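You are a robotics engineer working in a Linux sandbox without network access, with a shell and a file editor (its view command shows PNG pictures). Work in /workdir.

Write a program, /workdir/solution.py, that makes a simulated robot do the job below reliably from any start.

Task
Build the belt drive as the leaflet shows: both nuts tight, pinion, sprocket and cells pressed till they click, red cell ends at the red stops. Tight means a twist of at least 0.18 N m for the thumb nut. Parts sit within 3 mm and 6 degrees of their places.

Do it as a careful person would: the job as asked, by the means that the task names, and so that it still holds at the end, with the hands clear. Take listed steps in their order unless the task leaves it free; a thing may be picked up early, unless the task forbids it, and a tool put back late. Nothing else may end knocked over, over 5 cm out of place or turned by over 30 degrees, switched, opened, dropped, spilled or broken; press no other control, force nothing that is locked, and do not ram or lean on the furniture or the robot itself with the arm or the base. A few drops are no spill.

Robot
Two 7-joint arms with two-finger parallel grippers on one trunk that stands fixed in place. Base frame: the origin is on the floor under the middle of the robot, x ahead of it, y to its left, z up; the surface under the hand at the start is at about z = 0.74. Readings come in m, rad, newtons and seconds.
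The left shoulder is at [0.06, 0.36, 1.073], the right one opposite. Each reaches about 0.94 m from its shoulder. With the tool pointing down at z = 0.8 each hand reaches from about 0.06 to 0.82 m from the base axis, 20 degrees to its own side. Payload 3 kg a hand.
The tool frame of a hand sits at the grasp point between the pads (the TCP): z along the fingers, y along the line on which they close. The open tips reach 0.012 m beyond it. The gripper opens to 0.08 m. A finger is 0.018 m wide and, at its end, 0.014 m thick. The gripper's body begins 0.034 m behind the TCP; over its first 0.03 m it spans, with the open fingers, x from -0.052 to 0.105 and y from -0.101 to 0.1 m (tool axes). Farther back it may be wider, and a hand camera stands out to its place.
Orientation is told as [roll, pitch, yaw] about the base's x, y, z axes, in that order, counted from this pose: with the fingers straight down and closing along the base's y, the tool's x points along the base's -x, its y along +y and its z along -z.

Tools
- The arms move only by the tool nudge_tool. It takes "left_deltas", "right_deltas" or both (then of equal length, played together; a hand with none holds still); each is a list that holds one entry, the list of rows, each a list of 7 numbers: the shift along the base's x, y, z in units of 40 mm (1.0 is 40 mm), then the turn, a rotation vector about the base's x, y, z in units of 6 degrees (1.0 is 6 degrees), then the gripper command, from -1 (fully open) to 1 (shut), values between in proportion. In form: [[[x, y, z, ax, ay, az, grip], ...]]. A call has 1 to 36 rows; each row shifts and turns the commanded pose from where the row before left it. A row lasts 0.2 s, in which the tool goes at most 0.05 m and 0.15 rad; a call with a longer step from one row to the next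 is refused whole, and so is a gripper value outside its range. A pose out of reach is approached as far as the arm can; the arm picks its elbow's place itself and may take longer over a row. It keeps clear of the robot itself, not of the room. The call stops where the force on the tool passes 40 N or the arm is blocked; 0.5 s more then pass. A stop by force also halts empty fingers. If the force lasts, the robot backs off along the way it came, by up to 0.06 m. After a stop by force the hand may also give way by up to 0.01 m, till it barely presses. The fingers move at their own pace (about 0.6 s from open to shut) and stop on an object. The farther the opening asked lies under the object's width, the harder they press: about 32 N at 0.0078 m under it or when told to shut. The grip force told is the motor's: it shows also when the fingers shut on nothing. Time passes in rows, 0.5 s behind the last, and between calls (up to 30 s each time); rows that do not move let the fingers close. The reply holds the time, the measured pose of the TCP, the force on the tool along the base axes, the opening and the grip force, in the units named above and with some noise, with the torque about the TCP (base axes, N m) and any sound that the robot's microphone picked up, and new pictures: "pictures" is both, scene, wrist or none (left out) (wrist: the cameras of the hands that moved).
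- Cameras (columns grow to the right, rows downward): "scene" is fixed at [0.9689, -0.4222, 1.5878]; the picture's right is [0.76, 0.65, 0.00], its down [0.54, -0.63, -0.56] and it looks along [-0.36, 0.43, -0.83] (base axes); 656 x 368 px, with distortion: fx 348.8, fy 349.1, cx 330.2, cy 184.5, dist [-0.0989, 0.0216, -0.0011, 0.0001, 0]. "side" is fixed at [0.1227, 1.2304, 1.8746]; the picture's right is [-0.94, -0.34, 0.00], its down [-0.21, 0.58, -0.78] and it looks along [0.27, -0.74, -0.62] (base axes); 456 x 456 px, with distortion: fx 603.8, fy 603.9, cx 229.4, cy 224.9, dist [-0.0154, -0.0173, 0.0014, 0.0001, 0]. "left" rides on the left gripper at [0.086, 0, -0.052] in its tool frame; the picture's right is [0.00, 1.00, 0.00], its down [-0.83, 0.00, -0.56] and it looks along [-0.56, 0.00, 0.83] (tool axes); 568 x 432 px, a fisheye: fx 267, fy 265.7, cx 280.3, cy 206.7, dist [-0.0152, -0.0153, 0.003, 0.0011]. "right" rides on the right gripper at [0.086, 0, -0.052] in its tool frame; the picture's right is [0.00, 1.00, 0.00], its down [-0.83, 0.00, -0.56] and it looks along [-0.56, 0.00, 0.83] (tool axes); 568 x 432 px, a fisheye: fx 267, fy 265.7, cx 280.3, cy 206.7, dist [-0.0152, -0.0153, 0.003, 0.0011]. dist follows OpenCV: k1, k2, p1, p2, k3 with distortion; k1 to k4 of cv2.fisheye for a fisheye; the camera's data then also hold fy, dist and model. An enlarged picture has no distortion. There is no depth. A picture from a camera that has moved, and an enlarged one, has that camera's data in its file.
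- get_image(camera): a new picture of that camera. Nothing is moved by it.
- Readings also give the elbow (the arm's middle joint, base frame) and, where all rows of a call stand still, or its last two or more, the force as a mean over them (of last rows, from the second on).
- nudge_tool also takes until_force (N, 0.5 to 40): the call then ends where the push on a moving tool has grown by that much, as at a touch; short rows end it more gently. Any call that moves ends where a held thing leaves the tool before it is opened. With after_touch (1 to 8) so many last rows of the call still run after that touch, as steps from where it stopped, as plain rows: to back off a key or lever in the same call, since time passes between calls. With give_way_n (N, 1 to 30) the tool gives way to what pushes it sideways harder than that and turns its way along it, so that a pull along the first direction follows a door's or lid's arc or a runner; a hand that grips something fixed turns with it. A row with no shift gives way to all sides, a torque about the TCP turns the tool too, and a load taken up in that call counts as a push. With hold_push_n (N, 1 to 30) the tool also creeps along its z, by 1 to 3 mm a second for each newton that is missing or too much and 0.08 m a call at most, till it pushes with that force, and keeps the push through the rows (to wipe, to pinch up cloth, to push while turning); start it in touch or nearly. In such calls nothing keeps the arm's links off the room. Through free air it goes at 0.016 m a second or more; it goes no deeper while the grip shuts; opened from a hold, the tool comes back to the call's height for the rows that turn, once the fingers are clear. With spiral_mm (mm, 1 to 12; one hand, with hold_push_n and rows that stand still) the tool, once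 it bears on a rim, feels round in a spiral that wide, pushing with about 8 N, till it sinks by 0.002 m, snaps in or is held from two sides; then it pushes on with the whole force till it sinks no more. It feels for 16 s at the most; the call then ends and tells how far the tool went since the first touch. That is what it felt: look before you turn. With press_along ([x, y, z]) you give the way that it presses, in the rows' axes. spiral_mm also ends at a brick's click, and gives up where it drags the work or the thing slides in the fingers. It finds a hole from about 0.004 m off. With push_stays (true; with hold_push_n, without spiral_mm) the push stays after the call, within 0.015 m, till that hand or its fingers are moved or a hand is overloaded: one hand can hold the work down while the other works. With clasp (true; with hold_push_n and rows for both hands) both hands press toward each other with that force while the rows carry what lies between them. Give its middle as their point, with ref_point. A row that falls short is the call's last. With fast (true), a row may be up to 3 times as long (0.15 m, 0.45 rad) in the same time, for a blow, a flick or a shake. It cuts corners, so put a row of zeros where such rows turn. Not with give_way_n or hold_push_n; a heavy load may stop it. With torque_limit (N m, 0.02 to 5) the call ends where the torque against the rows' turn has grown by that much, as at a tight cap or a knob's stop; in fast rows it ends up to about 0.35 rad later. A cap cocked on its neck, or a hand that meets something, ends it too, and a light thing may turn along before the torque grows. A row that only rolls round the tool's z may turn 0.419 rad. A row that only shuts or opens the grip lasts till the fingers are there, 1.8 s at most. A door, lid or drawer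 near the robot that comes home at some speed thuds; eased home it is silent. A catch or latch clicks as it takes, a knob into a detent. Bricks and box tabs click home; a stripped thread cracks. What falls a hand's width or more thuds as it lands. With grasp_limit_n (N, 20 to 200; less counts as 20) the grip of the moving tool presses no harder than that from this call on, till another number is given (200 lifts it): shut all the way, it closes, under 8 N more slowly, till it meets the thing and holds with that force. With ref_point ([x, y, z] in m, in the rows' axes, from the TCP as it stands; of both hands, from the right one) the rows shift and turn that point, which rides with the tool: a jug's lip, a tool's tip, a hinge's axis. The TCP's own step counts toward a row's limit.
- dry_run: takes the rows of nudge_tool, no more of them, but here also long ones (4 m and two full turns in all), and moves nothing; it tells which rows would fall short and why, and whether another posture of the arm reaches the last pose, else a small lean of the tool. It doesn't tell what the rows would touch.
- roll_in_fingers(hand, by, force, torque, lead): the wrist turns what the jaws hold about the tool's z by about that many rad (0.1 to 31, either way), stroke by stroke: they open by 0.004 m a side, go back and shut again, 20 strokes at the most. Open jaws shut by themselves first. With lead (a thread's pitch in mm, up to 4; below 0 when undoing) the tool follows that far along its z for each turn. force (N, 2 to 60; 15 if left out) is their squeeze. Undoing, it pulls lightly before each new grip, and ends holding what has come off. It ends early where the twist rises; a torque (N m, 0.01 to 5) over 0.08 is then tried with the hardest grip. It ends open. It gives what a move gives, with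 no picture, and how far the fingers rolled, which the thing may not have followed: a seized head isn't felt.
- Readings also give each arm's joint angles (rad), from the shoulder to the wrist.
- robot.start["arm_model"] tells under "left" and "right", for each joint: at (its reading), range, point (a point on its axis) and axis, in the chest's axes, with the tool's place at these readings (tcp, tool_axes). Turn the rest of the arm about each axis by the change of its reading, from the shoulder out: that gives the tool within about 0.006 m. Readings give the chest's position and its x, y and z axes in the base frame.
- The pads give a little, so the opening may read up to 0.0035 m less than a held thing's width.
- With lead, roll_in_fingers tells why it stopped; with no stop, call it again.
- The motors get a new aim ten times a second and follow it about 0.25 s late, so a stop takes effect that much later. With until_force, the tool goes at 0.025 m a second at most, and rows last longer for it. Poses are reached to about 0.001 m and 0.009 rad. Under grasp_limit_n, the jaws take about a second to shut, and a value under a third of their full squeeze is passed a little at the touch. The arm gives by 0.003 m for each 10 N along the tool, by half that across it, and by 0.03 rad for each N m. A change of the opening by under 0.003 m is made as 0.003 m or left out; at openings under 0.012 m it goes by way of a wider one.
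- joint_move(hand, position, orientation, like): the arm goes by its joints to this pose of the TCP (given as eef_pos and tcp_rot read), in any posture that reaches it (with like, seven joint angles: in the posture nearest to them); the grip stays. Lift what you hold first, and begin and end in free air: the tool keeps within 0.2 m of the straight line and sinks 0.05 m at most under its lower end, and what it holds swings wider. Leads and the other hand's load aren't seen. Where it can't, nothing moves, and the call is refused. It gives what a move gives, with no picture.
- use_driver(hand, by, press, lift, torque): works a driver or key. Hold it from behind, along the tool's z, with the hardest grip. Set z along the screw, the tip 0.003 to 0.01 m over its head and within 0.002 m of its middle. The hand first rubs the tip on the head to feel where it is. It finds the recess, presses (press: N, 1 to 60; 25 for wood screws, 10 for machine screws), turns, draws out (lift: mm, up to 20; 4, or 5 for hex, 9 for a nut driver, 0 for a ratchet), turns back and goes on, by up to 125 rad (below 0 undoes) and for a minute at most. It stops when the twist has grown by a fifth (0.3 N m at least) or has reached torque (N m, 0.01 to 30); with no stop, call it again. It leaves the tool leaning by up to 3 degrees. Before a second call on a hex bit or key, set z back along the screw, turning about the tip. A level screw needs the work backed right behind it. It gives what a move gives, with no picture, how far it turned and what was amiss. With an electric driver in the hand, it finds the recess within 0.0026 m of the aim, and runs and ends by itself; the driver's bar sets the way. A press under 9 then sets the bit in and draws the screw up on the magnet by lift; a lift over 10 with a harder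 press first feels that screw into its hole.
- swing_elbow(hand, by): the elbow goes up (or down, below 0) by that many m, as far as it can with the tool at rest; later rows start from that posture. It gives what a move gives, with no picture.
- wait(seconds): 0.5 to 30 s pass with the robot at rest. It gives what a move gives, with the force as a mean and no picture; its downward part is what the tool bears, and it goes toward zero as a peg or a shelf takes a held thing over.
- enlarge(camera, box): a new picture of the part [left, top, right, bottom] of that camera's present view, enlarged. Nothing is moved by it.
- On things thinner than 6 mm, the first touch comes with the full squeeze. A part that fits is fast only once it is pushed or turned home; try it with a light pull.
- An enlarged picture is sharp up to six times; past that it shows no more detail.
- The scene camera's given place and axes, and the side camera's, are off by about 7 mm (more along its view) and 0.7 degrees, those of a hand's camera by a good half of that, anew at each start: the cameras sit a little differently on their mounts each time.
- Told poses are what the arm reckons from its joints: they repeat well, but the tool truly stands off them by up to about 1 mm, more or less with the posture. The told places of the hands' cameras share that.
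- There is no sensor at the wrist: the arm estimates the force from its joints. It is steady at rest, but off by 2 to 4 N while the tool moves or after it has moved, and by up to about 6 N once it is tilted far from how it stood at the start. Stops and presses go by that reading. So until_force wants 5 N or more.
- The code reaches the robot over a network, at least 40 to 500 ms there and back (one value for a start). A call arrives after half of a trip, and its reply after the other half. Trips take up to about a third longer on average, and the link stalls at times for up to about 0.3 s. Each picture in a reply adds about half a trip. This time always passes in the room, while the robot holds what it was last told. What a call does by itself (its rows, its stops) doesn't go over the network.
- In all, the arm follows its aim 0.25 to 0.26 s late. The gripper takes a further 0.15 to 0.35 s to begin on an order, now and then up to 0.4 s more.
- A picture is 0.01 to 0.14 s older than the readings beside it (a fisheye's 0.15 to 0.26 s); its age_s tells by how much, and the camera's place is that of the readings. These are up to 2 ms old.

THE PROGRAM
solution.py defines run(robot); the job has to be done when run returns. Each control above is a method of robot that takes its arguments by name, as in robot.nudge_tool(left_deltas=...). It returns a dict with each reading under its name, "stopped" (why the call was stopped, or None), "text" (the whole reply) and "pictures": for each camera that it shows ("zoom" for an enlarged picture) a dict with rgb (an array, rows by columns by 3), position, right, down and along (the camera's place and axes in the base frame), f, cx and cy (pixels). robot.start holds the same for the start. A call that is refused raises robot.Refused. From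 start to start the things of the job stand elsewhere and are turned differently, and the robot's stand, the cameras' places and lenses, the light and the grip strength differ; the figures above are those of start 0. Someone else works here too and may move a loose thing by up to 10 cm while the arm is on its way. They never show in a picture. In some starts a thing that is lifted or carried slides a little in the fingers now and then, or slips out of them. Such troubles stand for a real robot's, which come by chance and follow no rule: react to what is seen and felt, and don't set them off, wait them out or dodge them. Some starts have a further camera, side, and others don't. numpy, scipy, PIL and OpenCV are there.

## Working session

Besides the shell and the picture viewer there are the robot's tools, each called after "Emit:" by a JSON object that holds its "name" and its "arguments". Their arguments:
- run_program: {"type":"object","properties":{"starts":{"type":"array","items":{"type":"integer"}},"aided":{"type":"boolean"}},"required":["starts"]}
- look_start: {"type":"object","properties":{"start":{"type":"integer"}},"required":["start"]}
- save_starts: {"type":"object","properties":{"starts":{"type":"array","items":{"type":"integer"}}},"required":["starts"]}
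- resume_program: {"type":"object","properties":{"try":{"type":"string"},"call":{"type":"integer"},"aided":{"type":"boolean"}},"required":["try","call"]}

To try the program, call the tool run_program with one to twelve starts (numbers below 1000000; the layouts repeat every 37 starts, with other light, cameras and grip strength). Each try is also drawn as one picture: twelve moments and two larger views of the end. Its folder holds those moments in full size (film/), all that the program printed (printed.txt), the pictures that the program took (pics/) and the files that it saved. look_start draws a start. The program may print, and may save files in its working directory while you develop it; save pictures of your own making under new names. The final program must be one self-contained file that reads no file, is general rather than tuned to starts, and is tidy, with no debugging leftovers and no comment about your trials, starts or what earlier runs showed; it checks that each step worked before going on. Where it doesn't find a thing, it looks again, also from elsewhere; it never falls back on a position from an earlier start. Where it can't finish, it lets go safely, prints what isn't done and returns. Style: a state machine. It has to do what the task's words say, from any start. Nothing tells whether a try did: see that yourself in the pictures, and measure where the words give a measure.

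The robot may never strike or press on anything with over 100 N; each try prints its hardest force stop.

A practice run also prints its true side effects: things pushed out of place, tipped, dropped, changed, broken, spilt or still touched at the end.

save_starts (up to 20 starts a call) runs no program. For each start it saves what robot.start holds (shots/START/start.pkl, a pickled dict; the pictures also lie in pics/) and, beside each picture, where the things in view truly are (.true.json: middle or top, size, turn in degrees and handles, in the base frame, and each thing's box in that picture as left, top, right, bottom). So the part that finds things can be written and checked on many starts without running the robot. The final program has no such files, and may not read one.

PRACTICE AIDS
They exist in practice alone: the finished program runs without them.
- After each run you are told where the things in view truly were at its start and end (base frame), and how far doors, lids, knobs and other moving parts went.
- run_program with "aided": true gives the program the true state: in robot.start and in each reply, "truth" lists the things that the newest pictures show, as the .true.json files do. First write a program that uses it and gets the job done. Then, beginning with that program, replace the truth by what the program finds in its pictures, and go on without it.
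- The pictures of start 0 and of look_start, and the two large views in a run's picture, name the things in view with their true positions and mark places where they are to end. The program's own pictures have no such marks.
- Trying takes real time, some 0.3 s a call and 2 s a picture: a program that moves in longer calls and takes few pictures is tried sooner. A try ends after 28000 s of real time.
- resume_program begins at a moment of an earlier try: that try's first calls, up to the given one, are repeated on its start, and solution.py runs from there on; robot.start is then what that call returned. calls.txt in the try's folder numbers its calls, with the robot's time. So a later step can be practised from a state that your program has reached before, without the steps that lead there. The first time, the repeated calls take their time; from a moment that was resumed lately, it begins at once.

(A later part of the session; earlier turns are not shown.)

```bash
cd /workdir; ls; ls runs 2>/dev/null | tail -15; wc -l src/*; cat src/50_arm.py
```

```text
dev
pics
runs
shots
solution.py
src
start0
032_start276
033_start276
034_start276
035_start283
035_start284
035_start285
035_start286
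035_start287
035_start288
035_start289
035_start290
035_start291
035_start292
035_start293
035_start294
    22 src/00_head.py
   185 src/10_geometry.py
   214 src/20_kit.py
   175 src/30_camera.py
    91 src/40_fit.py
   171 src/45_search.py
   219 src/50_arm.py
    53 src/53_relief.py
   259 src/55_bench.py
   348 src/60_plan.py
   119 src/65_pilot.py
   460 src/70_job.py
  2316 total
# ---------------------------------------------------------------------------- the robot

POINTING_DOWN = np.diag([-1.0, 1.0, -1.0])
FULL_OPENING = 80


class Trouble(Exception):
    """Something did not go as planned."""


class OutOfReach(Trouble):
    """The arm's joints did not let it get to a pose."""


def attitude_of(tilt, yaw):
    """The tool's rotation when it is yawed about the vertical and then tilted."""
    return turn(tilt) @ turn(Z * yaw) @ POINTING_DOWN


def wrapped(angle):
    return (angle + math.pi) % math.tau - math.pi


class Link:
    """The line to the robot; it keeps the latest readings and counts the clicks that are heard."""

    def __init__(self, robot):
        self.robot, self.readings, self.clicks = robot, dict(robot.start), 0

    def call(self, control, **arguments):
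        try:
            reply = getattr(self.robot, control)(**arguments)
        except self.robot.Refused as refusal:
            raise Trouble(f"{control} was refused: {refusal}") from refusal
        self.readings.update(reply)
        self.clicks += any(line.startswith("heard:") and "snap" in line for line in reply["text"].splitlines())
        return reply


class Arm:
    """One arm with its gripper and hand camera."""
    UPPER_ARM, FOREARM, WRIST_OFFSET, WRIST_HEIGHT = 326.6, 392.8, 88, 207
    LONGEST_STRETCH = 713
    HOME_JOINTS = [0.0, 0.3, 0.0, 1.8, 0.0, 1.1, 0.0]

    def __init__(self, link, name):
        self.link, self.name, self.side = link, name, 1 if name == "left" else -1
        model = link.readings["arm_model"][name]
        self.shoulder = 1000 * np.add(link.readings["chest position"], model["point"][1])
        self.roll_middle, self.roll_reach = np.mean(model["range"][6]), np.ptp(model["range"][6]) / 2
        self.asked_opening, self.load = FULL_OPENING, None
        self.picture = link.call("get_image", camera=name)["pictures"][name]
        axes = np.transpose([self.picture[axis] for axis in ("right", "down", "along")])
        told = pose(1000 * np.asarray(self.picture["position"]), Rotation.from_matrix(axes).as_matrix())
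        self.camera = Camera(inverse(self.pose) @ told, guess_board_colour(self.picture))

    def reading(self, what):
        return np.asarray(self.link.readings[f"{self.name}_{what}"], float)

    @property
    def pose(self):
        rotation = Rotation.from_euler("xyz", self.reading("tcp_rot")).as_matrix() @ POINTING_DOWN
        return pose(1000 * self.reading("eef_pos"), rotation)

    @property
    def opening(self):
        return 1000 * float(self.reading("width"))

    @property
    def twist(self):
        """How far the upper arm is wound about itself."""
        return abs(self.reading("joint angles")[[0, 2]]).max()

    def view(self, picture=None):
        return View(picture or self.picture, self.camera, self.pose, self.opening, self.load)

    def view_from(self, tool):
        """The camera's field of view as it would be at another pose."""
        return View(self.picture, self.camera, tool, self.asked_opening, self.load)

    def look(self):
        return self.view(self.link.call("get_image", camera=self.name)["pictures"][self.name])

    def look_closely(self, points, border=10):
        """An enlarged picture of some points and a border round them, once the arm has come to rest."""
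        self.link.call("wait", seconds=0.5)
        wide = self.view()
        pixels, border = wide.project(points), border * wide.pixels_per_mm(np.mean(points, axis=0))
        half = min(max(np.ptp(pixels, axis=0).max() / 2 + border, 48), 200)
        middle = np.clip((pixels.min(0) + pixels.max(0)) / 2, half, wide.size - half)
        box = [*(middle - half), *(middle + half)]
        return self.view(self.link.call("enlarge", camera=self.name, box=[float(x) for x in box])["pictures"]["zoom"])

    def posture(self, tools):
        """For tool poses, with the elbow up: the arm's stretch, the wrist's bend and its roll from mid-range."""
        x, y, z = (tools[..., :3, axis] for axis in range(3))
        top = tools[..., :3, 3] - self.WRIST_HEIGHT * z - self.shoulder
        outward = unit(top * (1, 1, 0))
        for _ in range(3):
            wrist = top - self.WRIST_OFFSET * outward
            stretch, line = np.linalg.norm(wrist, axis=-1, keepdims=True), unit(wrist)
            cosine = (self.FOREARM ** 2 + stretch ** 2 - self.UPPER_ARM ** 2) / (2 * self.FOREARM * stretch)
            droop = np.arccos(np.clip(cosine, -1, 1)) + 12 * DEG
            forearm = line * np.cos(droop) + unit(line * line[..., 2:] - Z) * np.sin(droop)
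            along = (forearm * z).sum(-1, keepdims=True)
            outward = unit(forearm - along * z)
        roll = self.side * np.arctan2(-(outward * y).sum(-1), -(outward * x).sum(-1))
        return stretch[..., 0], np.arccos(along[..., 0]), wrapped(roll - self.roll_middle)

    def strain(self, tools, steepest=63 * DEG):
        """How awkward tool poses are for the arm; infinite where it cannot take them."""
        stretch, bend, roll = self.posture(tools)
        tilt = np.arccos(np.clip(-tools[..., 2, 2], -1, 1))
        excesses = ((stretch - 670) / 40, (stretch - 700) / 8, (abs(roll) / DEG - 90) / 70, (25 - bend / DEG) / 15)
        possible = (stretch < self.LONGEST_STRETCH) & (abs(roll) < self.roll_reach - 10 * DEG) & (tilt < steepest)
        return np.where(possible, (tilt / (30 * DEG)) ** 2 + sum(np.maximum(e, 0) ** 2 for e in excesses), np.inf)

    def within_reach(self, tool):
        """The pose, drawn toward the shoulder as far as need be."""
        while self.posture(tool)[0] > self.LONGEST_STRETCH - 5:
            tool = shifted(tool, 5 * unit((self.shoulder - tool[:3, 3]) * (1, 1, 0)))
        return tool

    def tilt_and_yaw(self, tool, roll):
        """A pose's tilt, and its yaw counted on in the way that the wrist's roll allows."""
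        tilt = swing(-Z, tool[:3, 2])
        level = tilt.T @ tool[:3, :3] @ POINTING_DOWN
        dx, dy, _ = tool[:3, 3] - self.shoulder
        guess = math.atan2(dy, dx) + self.side * roll
        return rotation_vector(tilt), guess + wrapped(math.atan2(level[1, 0], level[0, 0]) - guess)

    def turn_to(self, tool):
        """How far the wrist has to roll to get to a pose."""
        return abs(self.roll_middle + self.posture(tool)[2] - self.reading("joint angles")[6])

    def route(self, goals, pace=40.0):
        """Poses, one for each row, along straight lines through the goals, easing off at each."""
        poses = [self.pose]
        tilt, yaw = self.tilt_and_yaw(poses[0], self.reading("joint angles")[6])
        for goal in goals:
            start = poses[-1]
            new_tilt, new_yaw = self.tilt_and_yaw(goal, self.roll_middle + self.posture(goal)[2])
            if abs(wrapped(new_yaw - yaw)) < 0.2:
                new_yaw = yaw + wrapped(new_yaw - yaw)
            shift = goal[:3, 3] - start[:3, 3]
            size = max(np.linalg.norm(shift) / pace, (np.linalg.norm(new_tilt - tilt) + abs(new_yaw - yaw)) / 0.14)
            count = math.ceil(size + min(2.0, 6 * size) + 1e-6)
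            speeds = np.minimum(np.minimum(np.arange(count) + 1, count - np.arange(count)), 3)
            for share in np.cumsum(speeds) / speeds.sum():
                attitude = attitude_of(tilt + share * (new_tilt - tilt), yaw + share * (new_yaw - yaw))
                poses.append(pose(start[:3, 3] + share * shift, attitude))
            tilt, yaw = new_tilt, new_yaw
        return poses

    def rows(self, poses):
        grip = 1 - 2 * self.asked_opening / FULL_OPENING
        return [np.r_[(b[:3, 3] - a[:3, 3]) / 40, rotation_vector(b[:3, :3] @ a[:3, :3].T) / (6 * DEG), grip].tolist()
                for a, b in itertools.pairwise(poses)]

    def nudge(self, poses, **options):
        """Moves the tool along the poses; gives the last reply."""
        rows = self.rows(poses)
        for first in range(0, len(rows), 36):
            reply = self.link.call("nudge_tool", **{f"{self.name}_deltas": [rows[first:first + 36]]}, **options)
            if reply["stopped"]:
                break
        return reply

    def miss(self, goal):
        """How far the tool is off a pose, a turn counting by what it does 60 mm away."""
        error = inverse(goal) @ self.pose
        return np.linalg.norm(error[:3, 3]) + 60 * np.linalg.norm(rotation_vector(error[:3, :3]))

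    def move(self, *goals, tolerance=2.0, pace=40.0):
        """Moves through free air, and corrects the last pose till it is met."""
        for _ in range(4):
            reply = self.nudge(self.route(goals, pace))
            if reply["stopped"]:
                raise Trouble(f"the {self.name} arm was stopped: {reply['stopped']}")
            if self.miss(goals[-1]) < tolerance:
                return
            goals = goals[-1:]
        if self.miss(goals[-1]) > 3 * tolerance + 2:
            raise OutOfReach(f"the {self.name} arm did not reach its goal")

    def straighten(self, position):
        """Takes the arm into its plainest posture at a position near by, if it can."""
        with contextlib.suppress(Trouble):
            self.link.call("joint_move", hand=self.name, position=[float(x) for x in position / 1000],
                           orientation=[0.0, 0.0, 0.0], like=self.HOME_JOINTS)

    def feel_towards(self, *goals, pace=5.0):
        """Moves slowly; tells whether something was touched on the way."""
        return bool(self.nudge(self.route(goals, pace), until_force=7)["stopped"])

    def lift(self, height):
        """Rises slowly, and tells whether that went freely; a hand that is held back comes down again."""
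        start = self.pose
        stopped = all(self.feel_towards(shifted(start, rise * Z)) for rise in (height, height + 4))
        if stopped or self.reading("force")[2] < -6.5:
            self.feel_towards(start)
            return False
        return True

    def push_down(self, force, **options):
        return self.nudge([self.pose] * 6, hold_push_n=force, press_along=[0, 0, -1], **options)

    def roll(self, angle, pitch, **options):
        """Screws down what is between the fingers, and leaves them open; gives the angle and why it stopped."""
        text = self.link.call("roll_in_fingers", hand=self.name, by=angle, lead=pitch, **options)["text"]
        self.load, self.asked_opening = None, self.opening
        stop = re.search(r"^stopped: (.*)", text, re.MULTILINE)
        return float(re.search(r"fingers rolled: (-?[\d.]+)", text)[1]), stop[1] if stop else ""

    def set_fingers(self, opening):
        self.asked_opening = min(opening, FULL_OPENING)
        self.nudge([self.pose] * 2)
```

```bash
cd /workdir; cat src/65_pilot.py; cat src/55_bench.py
```

```text
def vantage(arm, origin, x, y, height, pitch, yaw):
    """A pose over a point; the right hand's is the mirror image of the left hand's."""
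    return pose((origin[0] + x, origin[1] + arm.side * y, height), attitude_of(Y * pitch * DEG, arm.side * yaw * DEG))


class Pilot:
    """Takes the hands over the bench without touching anything."""

    def __init__(self, arms, bench):
        self.arms, self.bench = arms, bench

    def headroom(self, arm, tools):
        """How far the hand and its load could sink from the worst of some poses."""
        relief, tools = self.bench.relief(), np.array(tools)
        openings = ticks(*sorted((arm.opening, arm.asked_opening)), 30)
        gaps = [relief.clearance(tools, opening, ROOMY) for opening in openings]
        if arm.load:
            gaps.append(relief.gaps(tools @ arm.load.pose, arm.load.shape.points, ROOMY[0]))
        return np.min(gaps)

    def hover(self, arm, tool):
        """The pose, raised till the hand and its load are well clear of everything."""
        return shifted(tool, max(0, 5 - self.headroom(arm, [tool])) * Z)

    def fly(self, arm, goal, tolerance=2.0):
        """Up, across and down to a pose in free air."""
        def raised(tool, level):
            return shifted(tool, max(0, level - tool[2, 3]) * Z)

        start = arm.pose
        level = min(start[2, 3], goal[2, 3])
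        if not near(start, goal, 90, 20 * DEG):
            level = max(level, self.bench.plate[2, 3] + 80)
        across = [shifted(tool, (level - tool[2, 3]) * Z) for tool in arm.route([goal], pace=15)]
        level += max(0, 4 - self.headroom(arm, across))
        corners = [raised(tool, level) for tool in (start, goal) if tool[2, 3] < level - 0.5]
        arm.move(*corners, goal, tolerance=tolerance)

    def reach(self, arm, goal, tolerance):
        """Flies to a pose; an arm whose joints get to their ends on the way is lifted and straightened first."""
        try:
            self.fly(arm, goal, tolerance)
        except OutOfReach:
            for _ in range(4):
                rise = max(0, self.bench.plate[2, 3] + 230 - arm.pose[2, 3])
                arm.nudge(arm.route([shifted(arm.pose, rise * Z)], pace=20))
            if arm.pose[2, 3] > self.bench.plate[2, 3] + 170:
                arm.straighten(arm.within_reach(pose(arm.pose[:3, 3], POINTING_DOWN))[:3, 3])
            self.fly(arm, goal, tolerance)

    def park(self, arm):
        """Takes a hand out of the way, to a place high above the board's end."""
        home = pose((680, self.bench.plate[1, 3] + 430 * arm.side, 1000), POINTING_DOWN)
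        if arm.miss(home) > 30:
            self.reach(arm, home, tolerance=20)
        if arm.twist > 0.4:
            arm.straighten(home[:3, 3])

    def travel(self, arm, goal, tolerance=2.0):
        for other in self.arms:
            if other is not arm or arm.twist > 1.8:
                self.park(other)
        self.reach(arm, goal, tolerance)

    def ready_fingers(self, arm, opening):
        """Sets the empty fingers, once they are clear of anything that stands between them."""
        present, arm.asked_opening = arm.asked_opening, opening
        clear = self.hover(arm, arm.pose)
        arm.asked_opening = present
        if arm.miss(clear) > 2:
            arm.move(clear)
        arm.set_fingers(opening)

    def approach(self, arm, *goals):
        """Comes down on the first goal from above and feels its way on; tells whether it touched something."""
        self.travel(arm, self.hover(arm, goals[0]), tolerance=0.8)
        return arm.feel_towards(*goals)

    def parallel_vantages(self, arm, tool):
        """Pairs of poses with the same attitude to measure from: one off to a side, and one at the pose given."""
        def awkwardness(option):
            return option[2, 3] / 20 + min(arm.strain(option), 50)

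        sideways, main = unit(tool[:3, 1] * (1, 1, 0)), self.hover(arm, tool)
        options = [self.hover(arm, arm.within_reach(shifted(tool, 20 * Z + side * 55 * sideways))) for side in (-1, 1)]
        return [[option, main] for option in sorted(options, key=awkwardness)]

    def crossed_vantages(self, arm, thing):
        """Pairs of upright poses over a thing that are a quarter turn apart, the least turn from here first."""
        over = pose((*thing.middle[:2], thing.points[:, 2].max() + 30))
        tools = [self.hover(arm, arm.within_reach(tool)) for tool in over @ SPINS[::6] @ pose(rotation=POINTING_DOWN)]
        pairs = [sorted((tool, tools[index - 2]), key=arm.turn_to) for index, tool in enumerate(tools)]
        return sorted(pairs, key=lambda pair: arm.turn_to(pair[1]))

    def clearest_views(self, arm, pairs, thing):
        """Close pictures of a thing from that pair of poses which shows it best, an earlier pair for choice."""
        def flaw(tool):
            seen = arm.view_from(tool).sees(thing.points, self.bench.screens(but=thing)).mean()
            return max(0.0, 0.95 - seen) + min(arm.strain(tool), 100) / 100

        flaws = [0.02 * rank + sum(map(flaw, pair)) for rank, pair in enumerate(pairs)]
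        return self.close_views(arm, pairs[np.argmin(flaws)], thing.points)

    def close_views(self, arm, vantages, points):
        views = []
        for vantage in vantages:
            self.travel(arm, vantage)
            views.append(arm.look_closely(points))
        return views

    def views_round(self, arm, origin, places):
        """Wide pictures from some places round a point, with the fingers open."""
        arm.asked_opening, views = FULL_OPENING, []
        for place in places:
            self.travel(arm, self.hover(arm, arm.within_reach(vantage(arm, origin, *place))), tolerance=8)
            views.append(arm.look())
        return views


# ---------------------------------------------------------------------------- the bench

KIT = [BRIDGE, *GEARS.values(), SPROCKET, MOTOR, CELL, CELL, NUT, NUT, *BUSHES.values(), PINION]
PLATE_HEIGHT = 740 - TABLE_Z
MOST_DOUBTS = 3  # A sighting that has come to nothing this often is not believed again.


def least_score(kind):
    """Steel mirrors what is round it, so less is asked of the motor's looks."""
    return 0.42 if kind is MOTOR else 0.5


def convincing(kind, sighting):
    return sighting.score > least_score(kind)


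def confirming(kind, sighting):
    """Less is asked of a part that was just put there, and least of a white one on the white plate."""
    return sighting.score > (0.18 if kind.colour == "white" else 0.3)


def nearest_views(views, point, others, count=3):
    """The pictures that show a point and its surroundings best."""
    around = point + 15 * np.array([Z, Z + X, Z - X, Z + Y, Z - Y])
    return sorted(views, key=lambda view: -view.sees(around, others).mean() ** 2 * view.pixels_per_mm(point))[:count]


def free_floor(points, things):
    """Which points of the floor lie neither under some things nor right beside the parts among them."""
    free = np.ones(points.shape[:-1], bool)
    for thing in things:
        hull = cv2.convexHull(thing.points[:, :2].astype(np.float32))[:, 0]
        normals = unit(np.roll(hull, -1, 0) - hull)[:, ::-1] * (1, -1)
        free &= (points[..., :2] @ normals.T - (hull * normals).sum(1)).max(-1) > 4 * isinstance(thing, Part)
    return free


def rough_plate(views):
    """Where the plate stands, judged by the work board under it."""
    steps = np.arange(-650, 650, Overview.SPACING)
    patches = Overview(views, grid(steps + 700, steps, [PLATE_HEIGHT + BOARD_Z])).patches("board")
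    for patch in patches[:1]:
        middle, sides, angle = cv2.minAreaRect(patch[:, :2].astype(np.float32))
        yaw = wrapped(2 * (angle + 90 * (sides[0] > sides[1])) * DEG) / 2
        if np.allclose(sorted(sides), (np.ptp(BOARD_X), np.ptp(BOARD_Y)), atol=45):
            return pose((*middle, PLATE_HEIGHT), turn(Z * yaw)) @ pose((-np.mean(BOARD_X), 0, 0))
    return None


def calibrate(camera, plate, views):
    """Learns from close pictures of the plate how a camera really sits; gives the plate's fit."""
    shifts = grid(ticks(-30, 30, 3), ticks(-30, 30, 3), [0]).reshape(-1, 3)
    plate = best_places(PLATE, [plate @ pose(rotation=turn(Z * yaw * DEG)) for yaw in (-3, 0, 3)], shifts, views, ())[0]
    for _ in range(4):
        fit = fit_edges(PLATE, plate, views, (10, 10, 0, 0, 0, 0.05), (8, 8, 6, 4, 3, 2, 1, 0.7, 0.7),
                        mount_doubt=(4, 4, 4, 0.01, 0.01, 0.01), spacing=3)
        camera.mount, plate = camera.mount @ fit.correction, fit.pose
        if np.linalg.norm(fit.correction[:3, 3]) < 0.2:
            break
    return fit


class Bench:
    """What is known of the work place."""

    def __init__(self, plate):
        self.plate, self.furniture, self.parts, self.surveyed = plate, [], [], False
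        self.refuted = []

    @property
    def table(self):
        return self.plate[2, 3] + TABLE_Z

    def screens(self, but=None):
        """The things that may hide a part."""
        parts = [part for part in self.parts if part is not but]
        return [Thing(PLATE, self.plate), Thing(BOARD, self.plate), *self.furniture, *parts]

    def relief(self, but=None, below=math.inf):
        """The relief of the things that begin below some height."""
        things = self.screens(but) + [Thing(shape, self.plate) for shape in FITTINGS]
        return Relief([thing for thing in things if thing.points[:, 2].min() < below], self.table)

    def put_down(self, part, place):
        """Notes a part's place, set onto what lies close under it."""
        part.pose = place
        lowest = part.points[part.points[:, 2] < part.points[:, 2].min() + 1]
        gaps = self.relief(but=part).gaps(np.array([pose(point) for point in lowest]), np.zeros((1, 3)), 1)
        if (abs(gaps) < 4.5).any():
            part.pose = shifted(place, -np.percentile(gaps[abs(gaps) < 4.5], 25) * Z)
        if part not in self.parts:
            self.parts.append(part)

    def floor(self, points):
        """The height of the table, the board or the plate under some points."""
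        local = apply(inverse(self.plate), points)[..., :2]
        level = np.full(local.shape[:-1], float(TABLE_Z))
        for slab in (BOARD.solids[0], PLATE.solids[0]):
            low, high = slab.bounds
            level[((local > low[:2] + 1) & (local < high[:2] - 1)).all(-1)] = high[2]
        return level + self.plate[2, 3]

    def over_the_plate(self, points):
        return self.floor(points) > self.plate[2, 3] - 1

    def open_side(self, point):
        """The level direction from a point that leads toward the plate and away from the nearest furniture."""
        way = unit((self.plate[:3, 3] - point) * (1, 1, 0))
        if self.furniture:
            offsets = (point - np.vstack([thing.points for thing in self.furniture])) * (1, 1, 0)
            way += unit(offsets[np.linalg.norm(offsets, axis=1).argmin()])
        return unit(way)

    def against_the_plate(self, views, but=None):
        """The views, made fit for finding a pale part on the plate."""
        top = apply(self.plate, grid(np.arange(-59, 60), np.arange(-101, 102), [0.5]).reshape(-1, 3))
        in_sight = [top[view.sees(top, self.screens(but))] for view in views]
        return [against_white(view, points) if len(points) else view for view, points in zip(views, in_sight)]

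    def learn_colour(self, camera, views):
        points = apply(self.plate, grid(ticks(*BOARD_X, 15), ticks(*BOARD_Y, 15), [BOARD_Z]).reshape(-1, 3))
        colours = [sample(view.rgb, view.project(points)[None])[0][view.sees(points, self.screens())] for view in views]
        camera.board_colour = np.median(np.vstack(colours), axis=0)

    def find_furniture(self, views):
        """Finds the leaflet behind the board and the basket beside it, if they are there."""
        shifts = grid(ticks(-20, 20, 5), ticks(-30, 30, 6), [0]).reshape(-1, 3)
        leaning = [turn(Z * yaw * DEG) @ turn(Y * LEAFLET_LEAN) for yaw in range(-15, 16, 6)]
        leaflets = [pose((x, y, LEAFLET_Z), lean) for x in (190, 230, 270) for y in range(-300, 301, 60)
                    for lean in leaning]
        baskets = [pose((x, side * y, TABLE_Z)) for x in range(-120, 201, 40) for y in (490, 550) for side in (-1, 1)]
        for shape, whole, places in ((LEAFLET, LEAFLET, leaflets), (BASKET_RIM, BASKET, baskets)):
            place = best_places(shape, [self.plate @ place for place in places], shifts, views, ())[0]
            for _ in range(4):
                starts = [shifted(turned_about(apply(place, shape.middle), turn(Z * yaw * DEG)) @ place, nudge * Y)
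                          for yaw, nudge in itertools.product((0, -2, 2), (0, -7, 7))]
                fits = [fit_edges(shape, start, views, (8, 8, 0, 0, 0, 0.05), (6, 4, 2, 1), spacing=10)
                        for start in starts]
                place = max(fits, key=lambda fit: fit.support).pose
            if looks(shape, place, np.zeros((1, 3)), views, ())[0] > 0.2:
                self.furniture.append(Thing(whole, place))

    def implausibility(self, kind, place, shifts=np.zeros((1, 3))):
        """What speaks against a place: that the part sinks into the floor, or stands on its head."""
        points = apply(place, kind.shape.points)
        lowest = points[np.argsort(points[:, 2])[::len(points) // 24][:8]] + shifts[:, None]
        sunk = (self.floor(lowest) - lowest[..., 2]).max(1)
        on_its_head = place[2, 2] < -0.6 and kind is not CELL and not kind.reversible
        return 0.03 * np.maximum(sunk - 2.5, 0) + 0.08 * on_its_head

    def weighed(self, kind, sighting, known):
        """A sighting, marked down for lying within known things, and up for being white on the white plate."""
        points = apply(sighting.pose, kind.badge.points)
        intrusion = max(0, 0.7 - free_floor(points, known).mean())
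        excuse = kind.colour == "white" and self.over_the_plate(points).mean() > 0.5
        return Sighting(sighting.pose, sighting.score - 0.55 * intrusion + 0.1 * excuse)

    def search(self, kind, spot, views, but=None, radius=9):
        """Looks for a part that rests, in any attitude, on or round a spot."""
        others, steps = self.screens(but), ticks(-radius, radius, 3)
        shifts = grid(steps, steps, (-9, -4.5, 0, 8)).reshape(-1, 3)
        places = [resting(kind, attitude, spot) for attitude in attitudes(kind)]
        starts = best_places(kind.shape, places, shifts, views, others, lambda p: self.implausibility(kind, p, shifts))
        sightings = [settle(kind, start, views, others) for start in starts[:5]]
        for sighting in sightings:
            sighting.score -= self.implausibility(kind, sighting.pose)[0]
        return max(sightings, key=lambda sighting: sighting.score)

    def find_again(self, part, views):
        """Looks closely for a part at and round its last known place."""
        others = self.screens(but=part)
        if part.kind.faint and self.over_the_plate(part.points).any():
            views = self.against_the_plate(views, but=part)
        kept = settle(part.kind, part.pose, views, others)
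        if kept.score < 0.8:
            spot = apply(part.pose, part.kind.badge.middle)
            spot[2] = max(self.floor(spot), part.points[:, 2].min() - 4)
            found = self.search(part.kind, spot, views, but=part)
            kept = found if found.score > kept.score + 0.02 else kept
        kept = levelled(part.kind, settle(part.kind, kept.pose, views, others, 1.5), views, others)
        return self.weighed(part.kind, way_up(kept, views) if part.kind is NUT else kept, self.furniture)

    def measure_seat(self, step, views):
        """Where a step's seat is for the arm that took these pictures, in its present posture."""
        fit = fit_edges(PLATE, self.plate, views, (1.5, 1.5, 0, 0, 0, 0.006), (3, 2, 1, 0.7, 0.7), self.parts)
        plate = fit.pose if fit.support > 0.25 else self.plate
        seat = plate @ step.seat
        for carrier in [part for part in self.parts if part.kind is step.carrier]:
            start = plate @ inverse(self.plate) @ carrier.pose
            others = self.screens(but=carrier)
            fit = fit_edges(carrier.shape, start, views, (0.5, 0.5, 0, 0, 0, 0), (1.5, 1, 0.6), others)
            seat = shifted(seat, fit.pose[:3, 3] - start[:3, 3])
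        return seat

    def find_on_seat(self, step, seat, views):
        """Looks for a part on its seat, or caught above it."""
        kind, others = step.kind, self.screens()
        seated = settle(kind, seat, views, others, 1.5, may_lean=False)
        above = best_places(kind.shape, [shifted(seat, z * Z) for z in ticks(0, step.guide + 2, 3)], np.zeros((1, 3)),
                            views, others)
        caught = max((settle(kind, start, views, others, 3.0) for start in above[:2]), key=lambda found: found.score)
        return caught if caught.score > seated.score + 0.06 else seated

    def missing(self):
        kinds = list(KIT)
        for part in self.parts:
            kinds.remove(part.kind)
        return kinds

    def best_sighting(self, kind, patches, views, level=0.0):
        """The best sighting of a part among patches of its colour, at some level above the floor."""
        best = Sighting(None, 0.0)
        for patch in patches[:12]:
            if best.score < 0.78 and kind.may_cover(len(patch) * Overview.SPACING ** 2):
                spot = np.array([*patch.mean(0)[:2], self.floor(patch.mean(0)) + level])
                radius = np.clip(np.ptp(patch, axis=0).max() / 2 - kind.badge.reach + 6, 9, 18)
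                sighting = self.search(kind, spot, nearest_views(views, spot, self.screens()), radius=radius)
                sighting = self.weighed(kind, sighting, [] if level else self.furniture + self.parts)
                middle = apply(sighting.pose, kind.shape.middle)
                doubts = sum(part.kind is kind and np.linalg.norm(middle - part.middle) < 15 for part in self.refuted)
                if doubts:
                    sighting.score = min(sighting.score, least_score(kind) + 0.01 * (MOST_DOUBTS - doubts))
                if all(np.linalg.norm(middle - part.middle) > 9 for part in self.parts):
                    best = max(best, sighting, key=lambda found: found.score)
        return best

    def find_parts(self, views, on_plate=False, around=None):
        """Looks, everywhere or round a point, for all parts whose place is not known, the plain ones first."""
        @functools.cache
        def evidence(white_on_white):
            fit_views = self.against_the_plate(views) if white_on_white else views
            return fit_views, Overview(fit_views, floor, (5, 13, 24, 31), self.screens())

        steps = np.arange(-480, 480, Overview.SPACING)
        floor = apply(self.plate, grid(steps[abs(steps) < 340], steps, [0]))
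        floor[..., 2] = self.floor(floor)
        allowed = on_plate | ~self.over_the_plate(floor[:, :, 0])
        if around is not None:
            allowed &= np.linalg.norm(floor[:, :, 0, :2] - around[:2], axis=-1) < 190
        for kind in self.missing():
            fit_views, overview = evidence(on_plate and kind.pale)
            patches = overview.patches(kind.colour, allowed & free_floor(overview.floor, self.furniture + self.parts))
            best = self.best_sighting(kind, patches, fit_views if kind.faint else views)
            if convincing(kind, best):
                self.put_down(Part(kind.shape, best.pose, kind), best.pose)

    def find_on_top(self, kind, views):
        """Looks for a part that has fallen onto the drive."""
        sightings, steps = [], np.arange(-124, 125, Overview.SPACING)
        fit_views = self.against_the_plate(views) if kind.pale else views
        for level in (1, 15, 30, 45, 60):
            overview = Overview(fit_views, apply(self.plate, grid(steps, steps, [level])), (5, 13), self.screens())
            patches = overview.patches(kind.colour)
            sightings.append(self.best_sighting(kind, patches, fit_views if kind.faint else views, level))
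        best = max(sightings, key=lambda found: found.score)
        if convincing(kind, best):
            self.put_down(Part(kind.shape, best.pose, kind), best.pose)
```

```bash
cd /workdir; cat src/70_job.py | head -c 29000
```

```text
# --------------------------------------------------------------------- the state machine

# Places of the left hand, as x and y from what it looks at, height, pitch and yaw in degrees.
SURVEY = [(-200, 200, 960, 0, 0), (-80, 340, 960, 0, 0), (60, 320, 950, 12, 0), (70, 150, 950, 12, 0),
          (-90, 100, 970, 0, 0)]
CALIBRATION = [(-90, 100, 970, 0, 0), (20, 60, 900, 0, -75), (-10, 0, 880, -20, 0), (20, 0, 920, 22, 0),
               (20, -60, 900, 0, 75)]
SECOND_SURVEY = [(-280, 60, 930, 0, 0), (-200, 330, 930, 0, 30), (20, 380, 930, 0, -40), (110, 230, 900, 25, 0),
                 (90, 40, 910, 25, 0), (-20, 60, 920, 0, -70), (-40, 0, 900, -15, 0)]
NEAR_BY = [(-40, 0, 930, 0, 0), (30, 80, 900, 12, 0), (30, -80, 900, 12, 0)]
OVER_THE_DRIVE = [(-30, 70, 920, 0, 0), (40, 40, 920, 15, 0), (20, 30, 920, 0, -70)]
FAULTS = (Trouble, ArithmeticError, LookupError, ValueError, cv2.error)
MOST_ATTEMPTS = 20
NUT_PITCH, TIGHT_TWIST = 1.0, 0.19
SEAT_PLAY = 5  # The plate may shift in its frame; a part beside its pin or holder is much farther off.


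class Job:
    """Each state is a method that gives the next one."""

    def __init__(self, robot):
        self.link = Link(robot)
        self.arms = [Arm(self.link, name) for name in ("left", "right")]
        self.bench = self.pilot = None
        self.steps = list(STEPS)
        self.start_step()

    def start_step(self):
        self.attempts, self.searches, self.spoiled = 0, 0, []
        self.plan, self.last_seen, self.clicks_before = Plan(), None, self.link.clicks
        self.taken, self.was_level, self.seat, self.target, self.lift = None, True, None, None, 0.0
        self.inserted, self.turned, self.tight, self.second_tries = False, 0.0, False, 0

    @property
    def step(self):
        return self.steps[0]

    @property
    def arm(self):
        return self.plan.arm

    @property
    def clicked(self):
        return self.link.clicks > self.clicks_before

    def run(self, state):
        while state:
            try:
                state = state()
            except FAULTS as trouble:
                print(f"Trouble in '{state.__name__}': {trouble}.")
                state = None if state == self.finish else self.again(self.recover)

    def again(self, state):
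        """Counts a further attempt at the present step."""
        self.attempts += 1
        return state if self.attempts <= MOST_ATTEMPTS else self.finish

    # Finding things

    def find_plate(self):
        for place in ((560, 170, 1020), (620, 230, 1100), (470, 200, 1080)):
            views = []
            for arm in self.arms:
                arm.move(vantage(arm, (0, 0), *place, 0, 0))
                views.append(arm.look())
            plate = rough_plate(views)
            if plate is not None:
                self.bench = Bench(plate)
                self.pilot = Pilot(self.arms, self.bench)
                return self.survey
        print("The work board is not to be seen.")
        return self.finish

    def survey(self):
        """Calibrates both cameras on the plate, and finds the furniture and the parts."""
        bench, plates, views = self.bench, [], {}
        for arm in self.arms:
            origin = bench.plate[:3, 3]
            views[arm] = self.pilot.views_round(arm, origin, SURVEY)
            vantages = [arm.within_reach(vantage(arm, origin, *place)) for place in CALIBRATION]
            close_ups = self.pilot.close_views(arm, vantages, apply(bench.plate, PLATE.points))
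            fit = calibrate(arm.camera, bench.plate, close_ups)
            bench.plate = fit.pose
            bench.learn_colour(arm.camera, views[arm])
            plates.append(fit.pose)
        difference = inverse(plates[0]) @ plates[1]
        if np.linalg.norm(difference[:3, 3]) > 4:
            raise Trouble("the two cameras disagree about the plate")
        bench.plate = plates[0] @ pose(difference[:3, 3] / 2, turn(rotation_vector(difference[:3, :3]) / 2))
        bench.find_furniture([view for arm in self.arms for view in views[arm][1:3]])
        bench.find_parts([view for arm in self.arms for view in views[arm]])
        bench.surveyed = True
        return self.choose_part

    def search_for_part(self):
        """Takes the next of the ways to look for a missing part."""
        ways = [self.look_near_by, self.look_on_seat, *[self.look_all_over, self.look_on_top] * 2, self.look_all_over]
        self.searches += 1
        if self.searches > len(ways):
            print(f"The {self.step.kind.name} is not to be found.")
            return self.finish
        return ways[self.searches - 1]

    def look_near_by(self):
        if self.last_seen is not None:
            views = self.pilot.views_round(self.arm, self.last_seen, NEAR_BY)
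            self.bench.find_parts(views, on_plate=True, around=self.last_seen)
        return self.choose_part

    def look_on_seat(self):
        return self.search_for_part if self.seat is None else self.verify

    def look_all_over(self):
        bench, views = self.bench, self.views_of_both(SURVEY if self.searches == 5 else SECOND_SURVEY)
        bench.parts = [part for part in bench.parts if part.fitted]
        bench.find_parts(views, on_plate=True)
        return self.choose_part

    def look_on_top(self):
        self.bench.find_on_top(self.step.kind, self.views_of_both(OVER_THE_DRIVE))
        return self.choose_part

    def views_of_both(self, places):
        return [view for arm in self.arms for view in self.pilot.views_round(arm, self.bench.plate[:3, 3], places)]

    def lose(self, part):
        self.last_seen = part.middle
        if part in self.bench.parts:
            self.bench.parts.remove(part)
        return self.search_for_part

    def refute(self, part, reason):
        print(f"The {part.kind.name} {reason}.")
        self.bench.refuted.append(part)
        return self.again(self.lose(part))

    # Picking up

    def choose_part(self):
        if not self.steps:
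            return self.finish
        parts = [part for part in self.bench.parts if part.kind is self.step.kind and not part.fitted]
        if not parts:
            return self.search_for_part
        plans = [plan_pick(self.arms, self.bench, part, self.step, self.spoiled) for part in parts]
        self.plan = min(plans, key=lambda plan: plan.cost)
        if self.plan.arm is None:
            self.plan.arm = min(self.arms, key=lambda arm: np.linalg.norm(arm.shoulder - self.plan.part.middle))
        return self.inspect

    def inspect(self):
        """Measures the part from just above its grasp, and plans anew."""
        arm, part, earlier = self.arm, self.plan.part, self.plan
        arm.asked_opening = FULL_OPENING
        pairs = self.pilot.crossed_vantages(arm, part)
        if earlier.pick is not None:
            pairs = self.pilot.parallel_vantages(arm, backed_off(earlier.pick, 30)) + pairs
        sighting = self.bench.find_again(part, self.pilot.clearest_views(arm, pairs, part))
        if not convincing(part.kind, sighting):
            return self.refute(part, "is no longer where it was")
        self.bench.put_down(part, sighting.pose)
        self.inserted = False
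        plan = plan_pick([arm], self.bench, part, self.step, self.spoiled)
        if plan.cost > earlier.cost + 4:
            return self.again(self.choose_part)
        if plan.cost > PUSHING_COST + 5:
            push = plan_push(self.arms, self.bench, part, self.step, self.spoiled)
            plan = push if push.cost < plan.cost else plan
        if plan.arm is None:
            return self.refute(part, "cannot be taken where it seems to be")
        self.plan = plan
        if plan.push is not None:
            return self.push_out
        if earlier.pick is None or near(plan.pick, earlier.pick, 30, 30 * DEG):
            return self.pick_up
        return self.again(self.inspect)

    def push_out(self):
        """Pushes a cramped part to where the fingers have room round it."""
        arm, part, start = self.arm, self.plan.part, self.plan.pick
        self.spoiled.append(pushing_frame(part, self.plan.push))
        self.searches = 0
        self.pilot.ready_fingers(arm, max(1, self.plan.grasp.width))
        if not self.pilot.approach(arm, shifted(start, 8 * Z), start):
            arm.feel_towards(shifted(start, self.plan.push), pace=3)
        part.pose = shifted(part.pose, (arm.pose[:3, 3] - start[:3, 3]) * (0.8, 0.8, 0))
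        arm.move(shifted(arm.pose, 6 * Z - 3 * unit(self.plan.push)), pace=5)
        return self.again(self.lose(part))

    def pick_up(self):
        arm, part, grasp, pick = self.arm, self.plan.part, self.plan.grasp, self.plan.pick
        self.searches = 0
        self.pilot.ready_fingers(arm, grasp.opening)
        touched = self.pilot.approach(arm, backed_off(pick), pick)
        if touched and arm.miss(pick) > 3:
            raise Trouble(f"the hand touched something on its way to the {part.kind.name}")
        if not touched and arm.miss(pick) > 0.8:
            arm.feel_towards(pick)
        arm.set_fingers(0)
        if arm.opening < 2:
            self.let_go()
            return self.refute(part, "was not between the fingers")
        if not grasp.fits(arm.opening):
            raise Trouble(f"the fingers closed to {arm.opening:.1f} mm on the {part.kind.name}")
        miss = (inverse(arm.pose) @ pick)[:3, 3] * (1, 0, 1)
        if not arm.lift(12):
            raise Trouble(f"the {part.kind.name} does not lift")
        self.bench.parts.remove(part)
        self.taken = shifted(inverse(grasp.tool), miss)
        arm.load = Part(part.shape, self.taken, part.kind)
        self.was_level = not grasp.skew and min(abs(abs(part.pose[2, 2]) - level) for level in (0, 1)) < 1e-6
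        return self.aim

    def held_grasp(self):
        """The grasp as it now is."""
        grasp, load = self.plan.grasp, self.arm.load
        if not grasp.fits(self.arm.opening):
            raise Trouble(f"the {load.kind.name} has left the fingers")
        lean = angle_between(load.pose[:3, 2], -Z) / DEG if math.isfinite(grasp.lean) else math.inf
        return Grasp(inverse(load.pose), grasp.width, lean)

    def set_down(self):
        """Puts the part on a free spot, to take it anew."""
        arm, grasp, relief = self.arm, self.held_grasp(), self.bench.relief()
        spots = free_spots(arm, self.bench, relief)
        for slant in (0, 15, -15, 35, -35):
            choice = choose_stage(arm, relief, arm.load.kind, spots, grasp, slant * DEG)
            if choice.tool is not None:
                break
        else:
            raise Trouble(f"there is no way to set the {arm.load.kind.name} down")
        if not self.pilot.approach(arm, shifted(choice.tool, 6 * Z)):
            arm.feel_towards(shifted(choice.tool, (choice.lift - 1) * Z), pace=1.5)
        part = Part(arm.load.shape, arm.pose @ arm.load.pose, arm.load.kind)
        self.let_go()
        part.pose = turned_about(part.middle, swing(part.pose[:3, 2], level_axis(part.pose))) @ part.pose
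        part.pose = shifted(part.pose, (self.bench.floor(part.middle) - part.points[:, 2].min()) * Z)
        self.bench.parts.append(part)
        return self.again(self.choose_part)

    def hand_over(self):
        """Turns a part the right way up by passing it to the other hand."""
        giver, load = self.arm, self.arm.load
        taker = next(arm for arm in self.arms if arm is not giver)
        crosswise = Grasp(pinch(load.kind.heights[0] * Z, np.eye(3)), load.kind.width, 0)
        grasp = TAKING_PINION if load.kind is PINION else crosswise
        self.pilot.travel(giver, choose_meeting(self.bench, giver, taker, grasp))
        close_up = giver.look_closely(apply(giver.pose, load.points), border=8)
        load.pose = find_in_hand(load.kind, self.taken, [close_up], self.was_level).pose
        self.held_grasp()
        take = min(giver.pose @ opposite(load.pose, grasp), key=lambda tool: abs(taker.posture(tool)[2]))
        taker.set_fingers(grasp.opening + 4)
        self.pilot.fly(taker, backed_off(take, 120))
        taker.move(backed_off(take, 25), tolerance=0.8, pace=15)
        if not taker.feel_towards(take) or taker.miss(take) < 4:
            taker.set_fingers(0)
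        if not grasp.fits(taker.opening):
            taker.set_fingers(grasp.opening + 12)
            taker.move(backed_off(take, 120), pace=15)
            return self.again(self.hand_over)
        self.taken, self.was_level = inverse(grasp.tool), False
        taker.load = Part(load.shape, self.taken, load.kind)
        try:
            self.let_go()
        finally:
            self.plan = Plan(self.plan.part, taker, grasp)
        giver.move(backed_off(giver.pose, 100), pace=15)
        return self.aim

    def let_go(self):
        """Opens the fingers a little and backs off."""
        arm = self.arm
        arm.load = None
        arm.set_fingers(max(arm.opening, self.plan.grasp.width + SPARE_OPENING))
        arm.move(backed_off(arm.pose), pace=8)

    # Fitting

    def aim(self):
        """Measures the part in the hand, and its seat from just above it."""
        arm, step, bench, load = self.arm, self.step, self.bench, self.arm.load
        if upside_down(load.kind, self.held_grasp()) or self.plan.grasp is GIVING_PINION:
            return self.hand_over
        seat = bench.plate @ step.seat
        choice = choose_seat(arm, self.bench.relief(), step, seat, self.held_grasp())
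        if choice.tool is None:
            return self.set_down
        self.seat, self.target = seat, choice.tool
        around = apply(seat, step.kind.shape.points)
        around = np.vstack([around + offset for offset in (step.guide * Z, 25 * X, -25 * X, 25 * Y, -25 * Y)])
        views, close_ups = [], []
        for place in self.pilot.parallel_vantages(arm, shifted(choice.tool, (step.guide - step.rest + 12) * Z))[0]:
            views += self.pilot.close_views(arm, [place], around)
            close_ups.append(arm.look_closely(apply(arm.pose, load.points), border=8))
        load.pose = find_in_hand(load.kind, self.taken, close_ups, self.was_level, bench.screens()).pose
        choice = choose_seat(arm, self.bench.relief(), step, seat, self.held_grasp())
        if choice.tool is None:
            return self.set_down
        self.seat = bench.measure_seat(step, views)
        self.target, self.lift = self.seat @ inverse(seat) @ choice.tool, choice.lift
        return self.insert

    def insert(self):
        """Threads the part on, feeling round for the way in if it stops short."""
        arm, step = self.arm, self.step
        entry, goal = shifted(self.target, (step.guide - step.rest + 4) * Z), shifted(self.target, self.lift * Z)
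        self.clicks_before = self.link.clicks
        if not self.pilot.approach(arm, entry):
            arm.move(entry, tolerance=0.3, pace=5)
            threaded = shifted(entry, -min(9, entry[2, 3] - goal[2, 3]) * Z)
            if not arm.feel_towards(threaded, pace=1.2):
                arm.feel_towards(shifted(goal, -0.7 * Z), pace=3)
        self.held_grasp()
        if arm.pose[2, 3] > goal[2, 3] + 2.5:
            arm.push_down(10, spiral_mm=3)
        if arm.pose[2, 3] > goal[2, 3] + 4 and not self.clicked and arm.lift(entry[2, 3] - arm.pose[2, 3] + 3):
            raise Trouble(f"the {step.kind.name} does not go on")
        self.inserted = True
        return self.tighten if step.kind is NUT else self.release

    def release(self):
        if self.step.carrier and not self.clicked:
            self.arm.push_down(20)
        self.let_go()
        return self.press if self.step.clicks and not self.clicked else self.verify

    def press(self):
        """Presses the part home with the fingertips."""
        arm, part = self.arm, Thing(self.step.kind.shape, shifted(self.seat, self.step.rest * Z))
        top = np.array([*part.middle[:2], part.points[:, 2].max()])
        tools = pose(top + (12 - self.step.rest) * Z, self.bench.plate[:3, :3]) @ SPINS @ pose(rotation=POINTING_DOWN)
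        if self.step.kind is CELL:
            tools = tools[::len(tools) // 2]
        choice = choose(arm, self.bench.relief(), tools, Grasp(None, 0, 0))
        if choice.tool is None:
            raise Trouble(f"there is no way to press the {self.step.kind.name}")
        touch = shifted(choice.tool, self.step.rest * Z)
        self.pilot.travel(arm, self.pilot.hover(arm, shifted(arm.pose, 15 * Z)))
        self.pilot.ready_fingers(arm, 4)
        self.pilot.approach(arm, shifted(touch, 12 * Z), shifted(touch, 2 * Z))
        for force in (20, 28):
            if not self.clicked:
                arm.push_down(force)
        arm.move(shifted(arm.pose, 20 * Z), pace=8)
        return self.verify

    def tighten(self):
        """Runs the nut down its stud, turns it on as hard as the pads can, and tries its twist."""
        arm, home = self.arm, shifted(self.target, -(self.step.rest + 1) * Z)
        for _ in range(4):
            turned, stop = arm.roll(15, NUT_PITCH, torque=0.27)
            self.turned += turned
            left = max(0, self.step.rest - self.turned / math.tau * NUT_PITCH)
            upright = swing(arm.pose[:3, 2], home[:3, 2]) @ arm.pose[:3, :3]
            arm.move(pose(home[:3, 3] + left * Z, upright), tolerance=0.8, pace=5)
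            if stop:
                break
        if "nothing" not in stop:
            arm.roll(2, NUT_PITCH, torque=0.4, force=60)
            self.tight = "torque asked for" in arm.roll(1, NUT_PITCH, torque=TIGHT_TWIST, force=60)[1]
        self.let_go()
        return self.verify

    def regrip(self):
        """Goes back to a nut that is on its stud but not yet tight."""
        self.pilot.ready_fingers(self.arm, NUT.width + SPARE_OPENING)
        if self.pilot.approach(self.arm, shifted(self.target, 20 * Z), self.target):
            raise Trouble("the hand touched something on its way to the nut")
        return self.tighten

    def take_back(self):
        """Takes the pinion off to turn it over: its ends look alike, but it clicks only one way up."""
        part = Part(PINION.shape, self.seat @ pose(PINION.length * Z, turn(X * math.pi)), PINION)
        choice = choose(self.arm, self.bench.relief(), part.pose @ SPINS @ GIVING_PINION.tool, GIVING_PINION)
        if choice.tool is None:
            return self.press
        self.bench.parts.append(part)
        self.plan, self.inserted = Plan(part, self.arm, GIVING_PINION, choice.tool), False
        return self.pick_up

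    def verify(self):
        """Checks in pictures that the part sits on its seat."""
        arm, step = self.arm, self.step
        self.pilot.travel(arm, self.pilot.hover(arm, shifted(arm.pose, 12 * Z)))
        arm.asked_opening = FULL_OPENING
        part = Part(step.kind.shape, self.bench.plate @ step.seat, step.kind)
        views = self.pilot.clearest_views(arm, self.pilot.crossed_vantages(arm, part), part)
        sighting = self.bench.find_on_seat(step, self.seat, views)
        miss = apply(sighting.pose, part.shape.middle) - apply(self.seat, part.shape.middle)
        seen = confirming(step.kind, sighting) if self.inserted else convincing(step.kind, sighting)
        lean = angle_between(sighting.pose[:3, 2], self.seat[:3, 2])
        in_line = seen and math.hypot(*miss[:2]) < SEAT_PLAY and lean < 5 * DEG
        loose = not self.tight if step.kind is NUT else step.clicks and not self.clicked
        if in_line and (loose and self.second_tries < 6 or step.kind is NUT and miss[2] > 2.5):
            self.second_tries += 1
            if step.kind is PINION and self.second_tries % 2 == 0:
                return self.again(self.take_back)
            return self.again(self.regrip if step.kind is NUT else self.press)
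        if in_line and miss[2] < 2.5:
            print(f"{'In place, but not felt to be fast' if loose else 'Done'}: {step.title}.")
            part.fitted = True
            self.bench.parts.append(part)
            self.steps.pop(0)
            self.start_step()
            return self.choose_part
        print(f"The {step.kind.name} is not on its seat.")
        if not convincing(step.kind, sighting):
            return self.again(self.lose(part))
        self.bench.put_down(part, sighting.pose)
        return self.again(self.choose_part)

    # When things go wrong

    def recover(self):
        """Gets the hand clear, and goes on with what it holds or else looks for the part."""
        if self.bench is None or not self.bench.surveyed:
            self.park_both()
            return self.find_plate
        arm = self.arm
        if arm is None:
            return self.choose_part
        if arm.load and self.plan.grasp.fits(arm.opening):
            if arm.lift(self.pilot.hover(arm, shifted(arm.pose, 10 * Z))[2, 3] - arm.pose[2, 3]):
                return self.aim if self.attempts % 3 else self.set_down
            if self.seat is not None:
                self.let_go()
                return self.verify
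        if arm.load:
            lost = Thing(arm.load.shape, arm.pose @ arm.load.pose)
            self.let_go()
            return self.lose(lost)
        if self.plan.pick is not None:
            self.spoiled.append(self.plan.pick)
            self.let_go()
        self.pilot.park(arm)
        return self.choose_part

    def finish(self):
        """Lets go of anything still held, takes the hands away, and tells what is left undone."""
        for step in self.steps:
            print(f"Not done: {step.title}.")
        if self.arm and self.arm.load:
            with contextlib.suppress(*FAULTS):
                self.set_down()
        if self.arm and self.arm.load:
            self.arm.feel_towards(shifted(self.arm.pose, (self.bench.table - self.arm.pose[2, 3]) * Z))
            self.let_go()
        self.park_both()
        return None

    def park_both(self):
        for arm in self.arms if self.pilot else ():
            with contextlib.suppress(Trouble):
                self.pilot.park(arm)


def run(robot):
    job = Job(robot)
    job.run(job.find_plate)
```

```bash
cd /workdir; cat src/70_job.py | tail -c +29001
```

```text
(no output)
```

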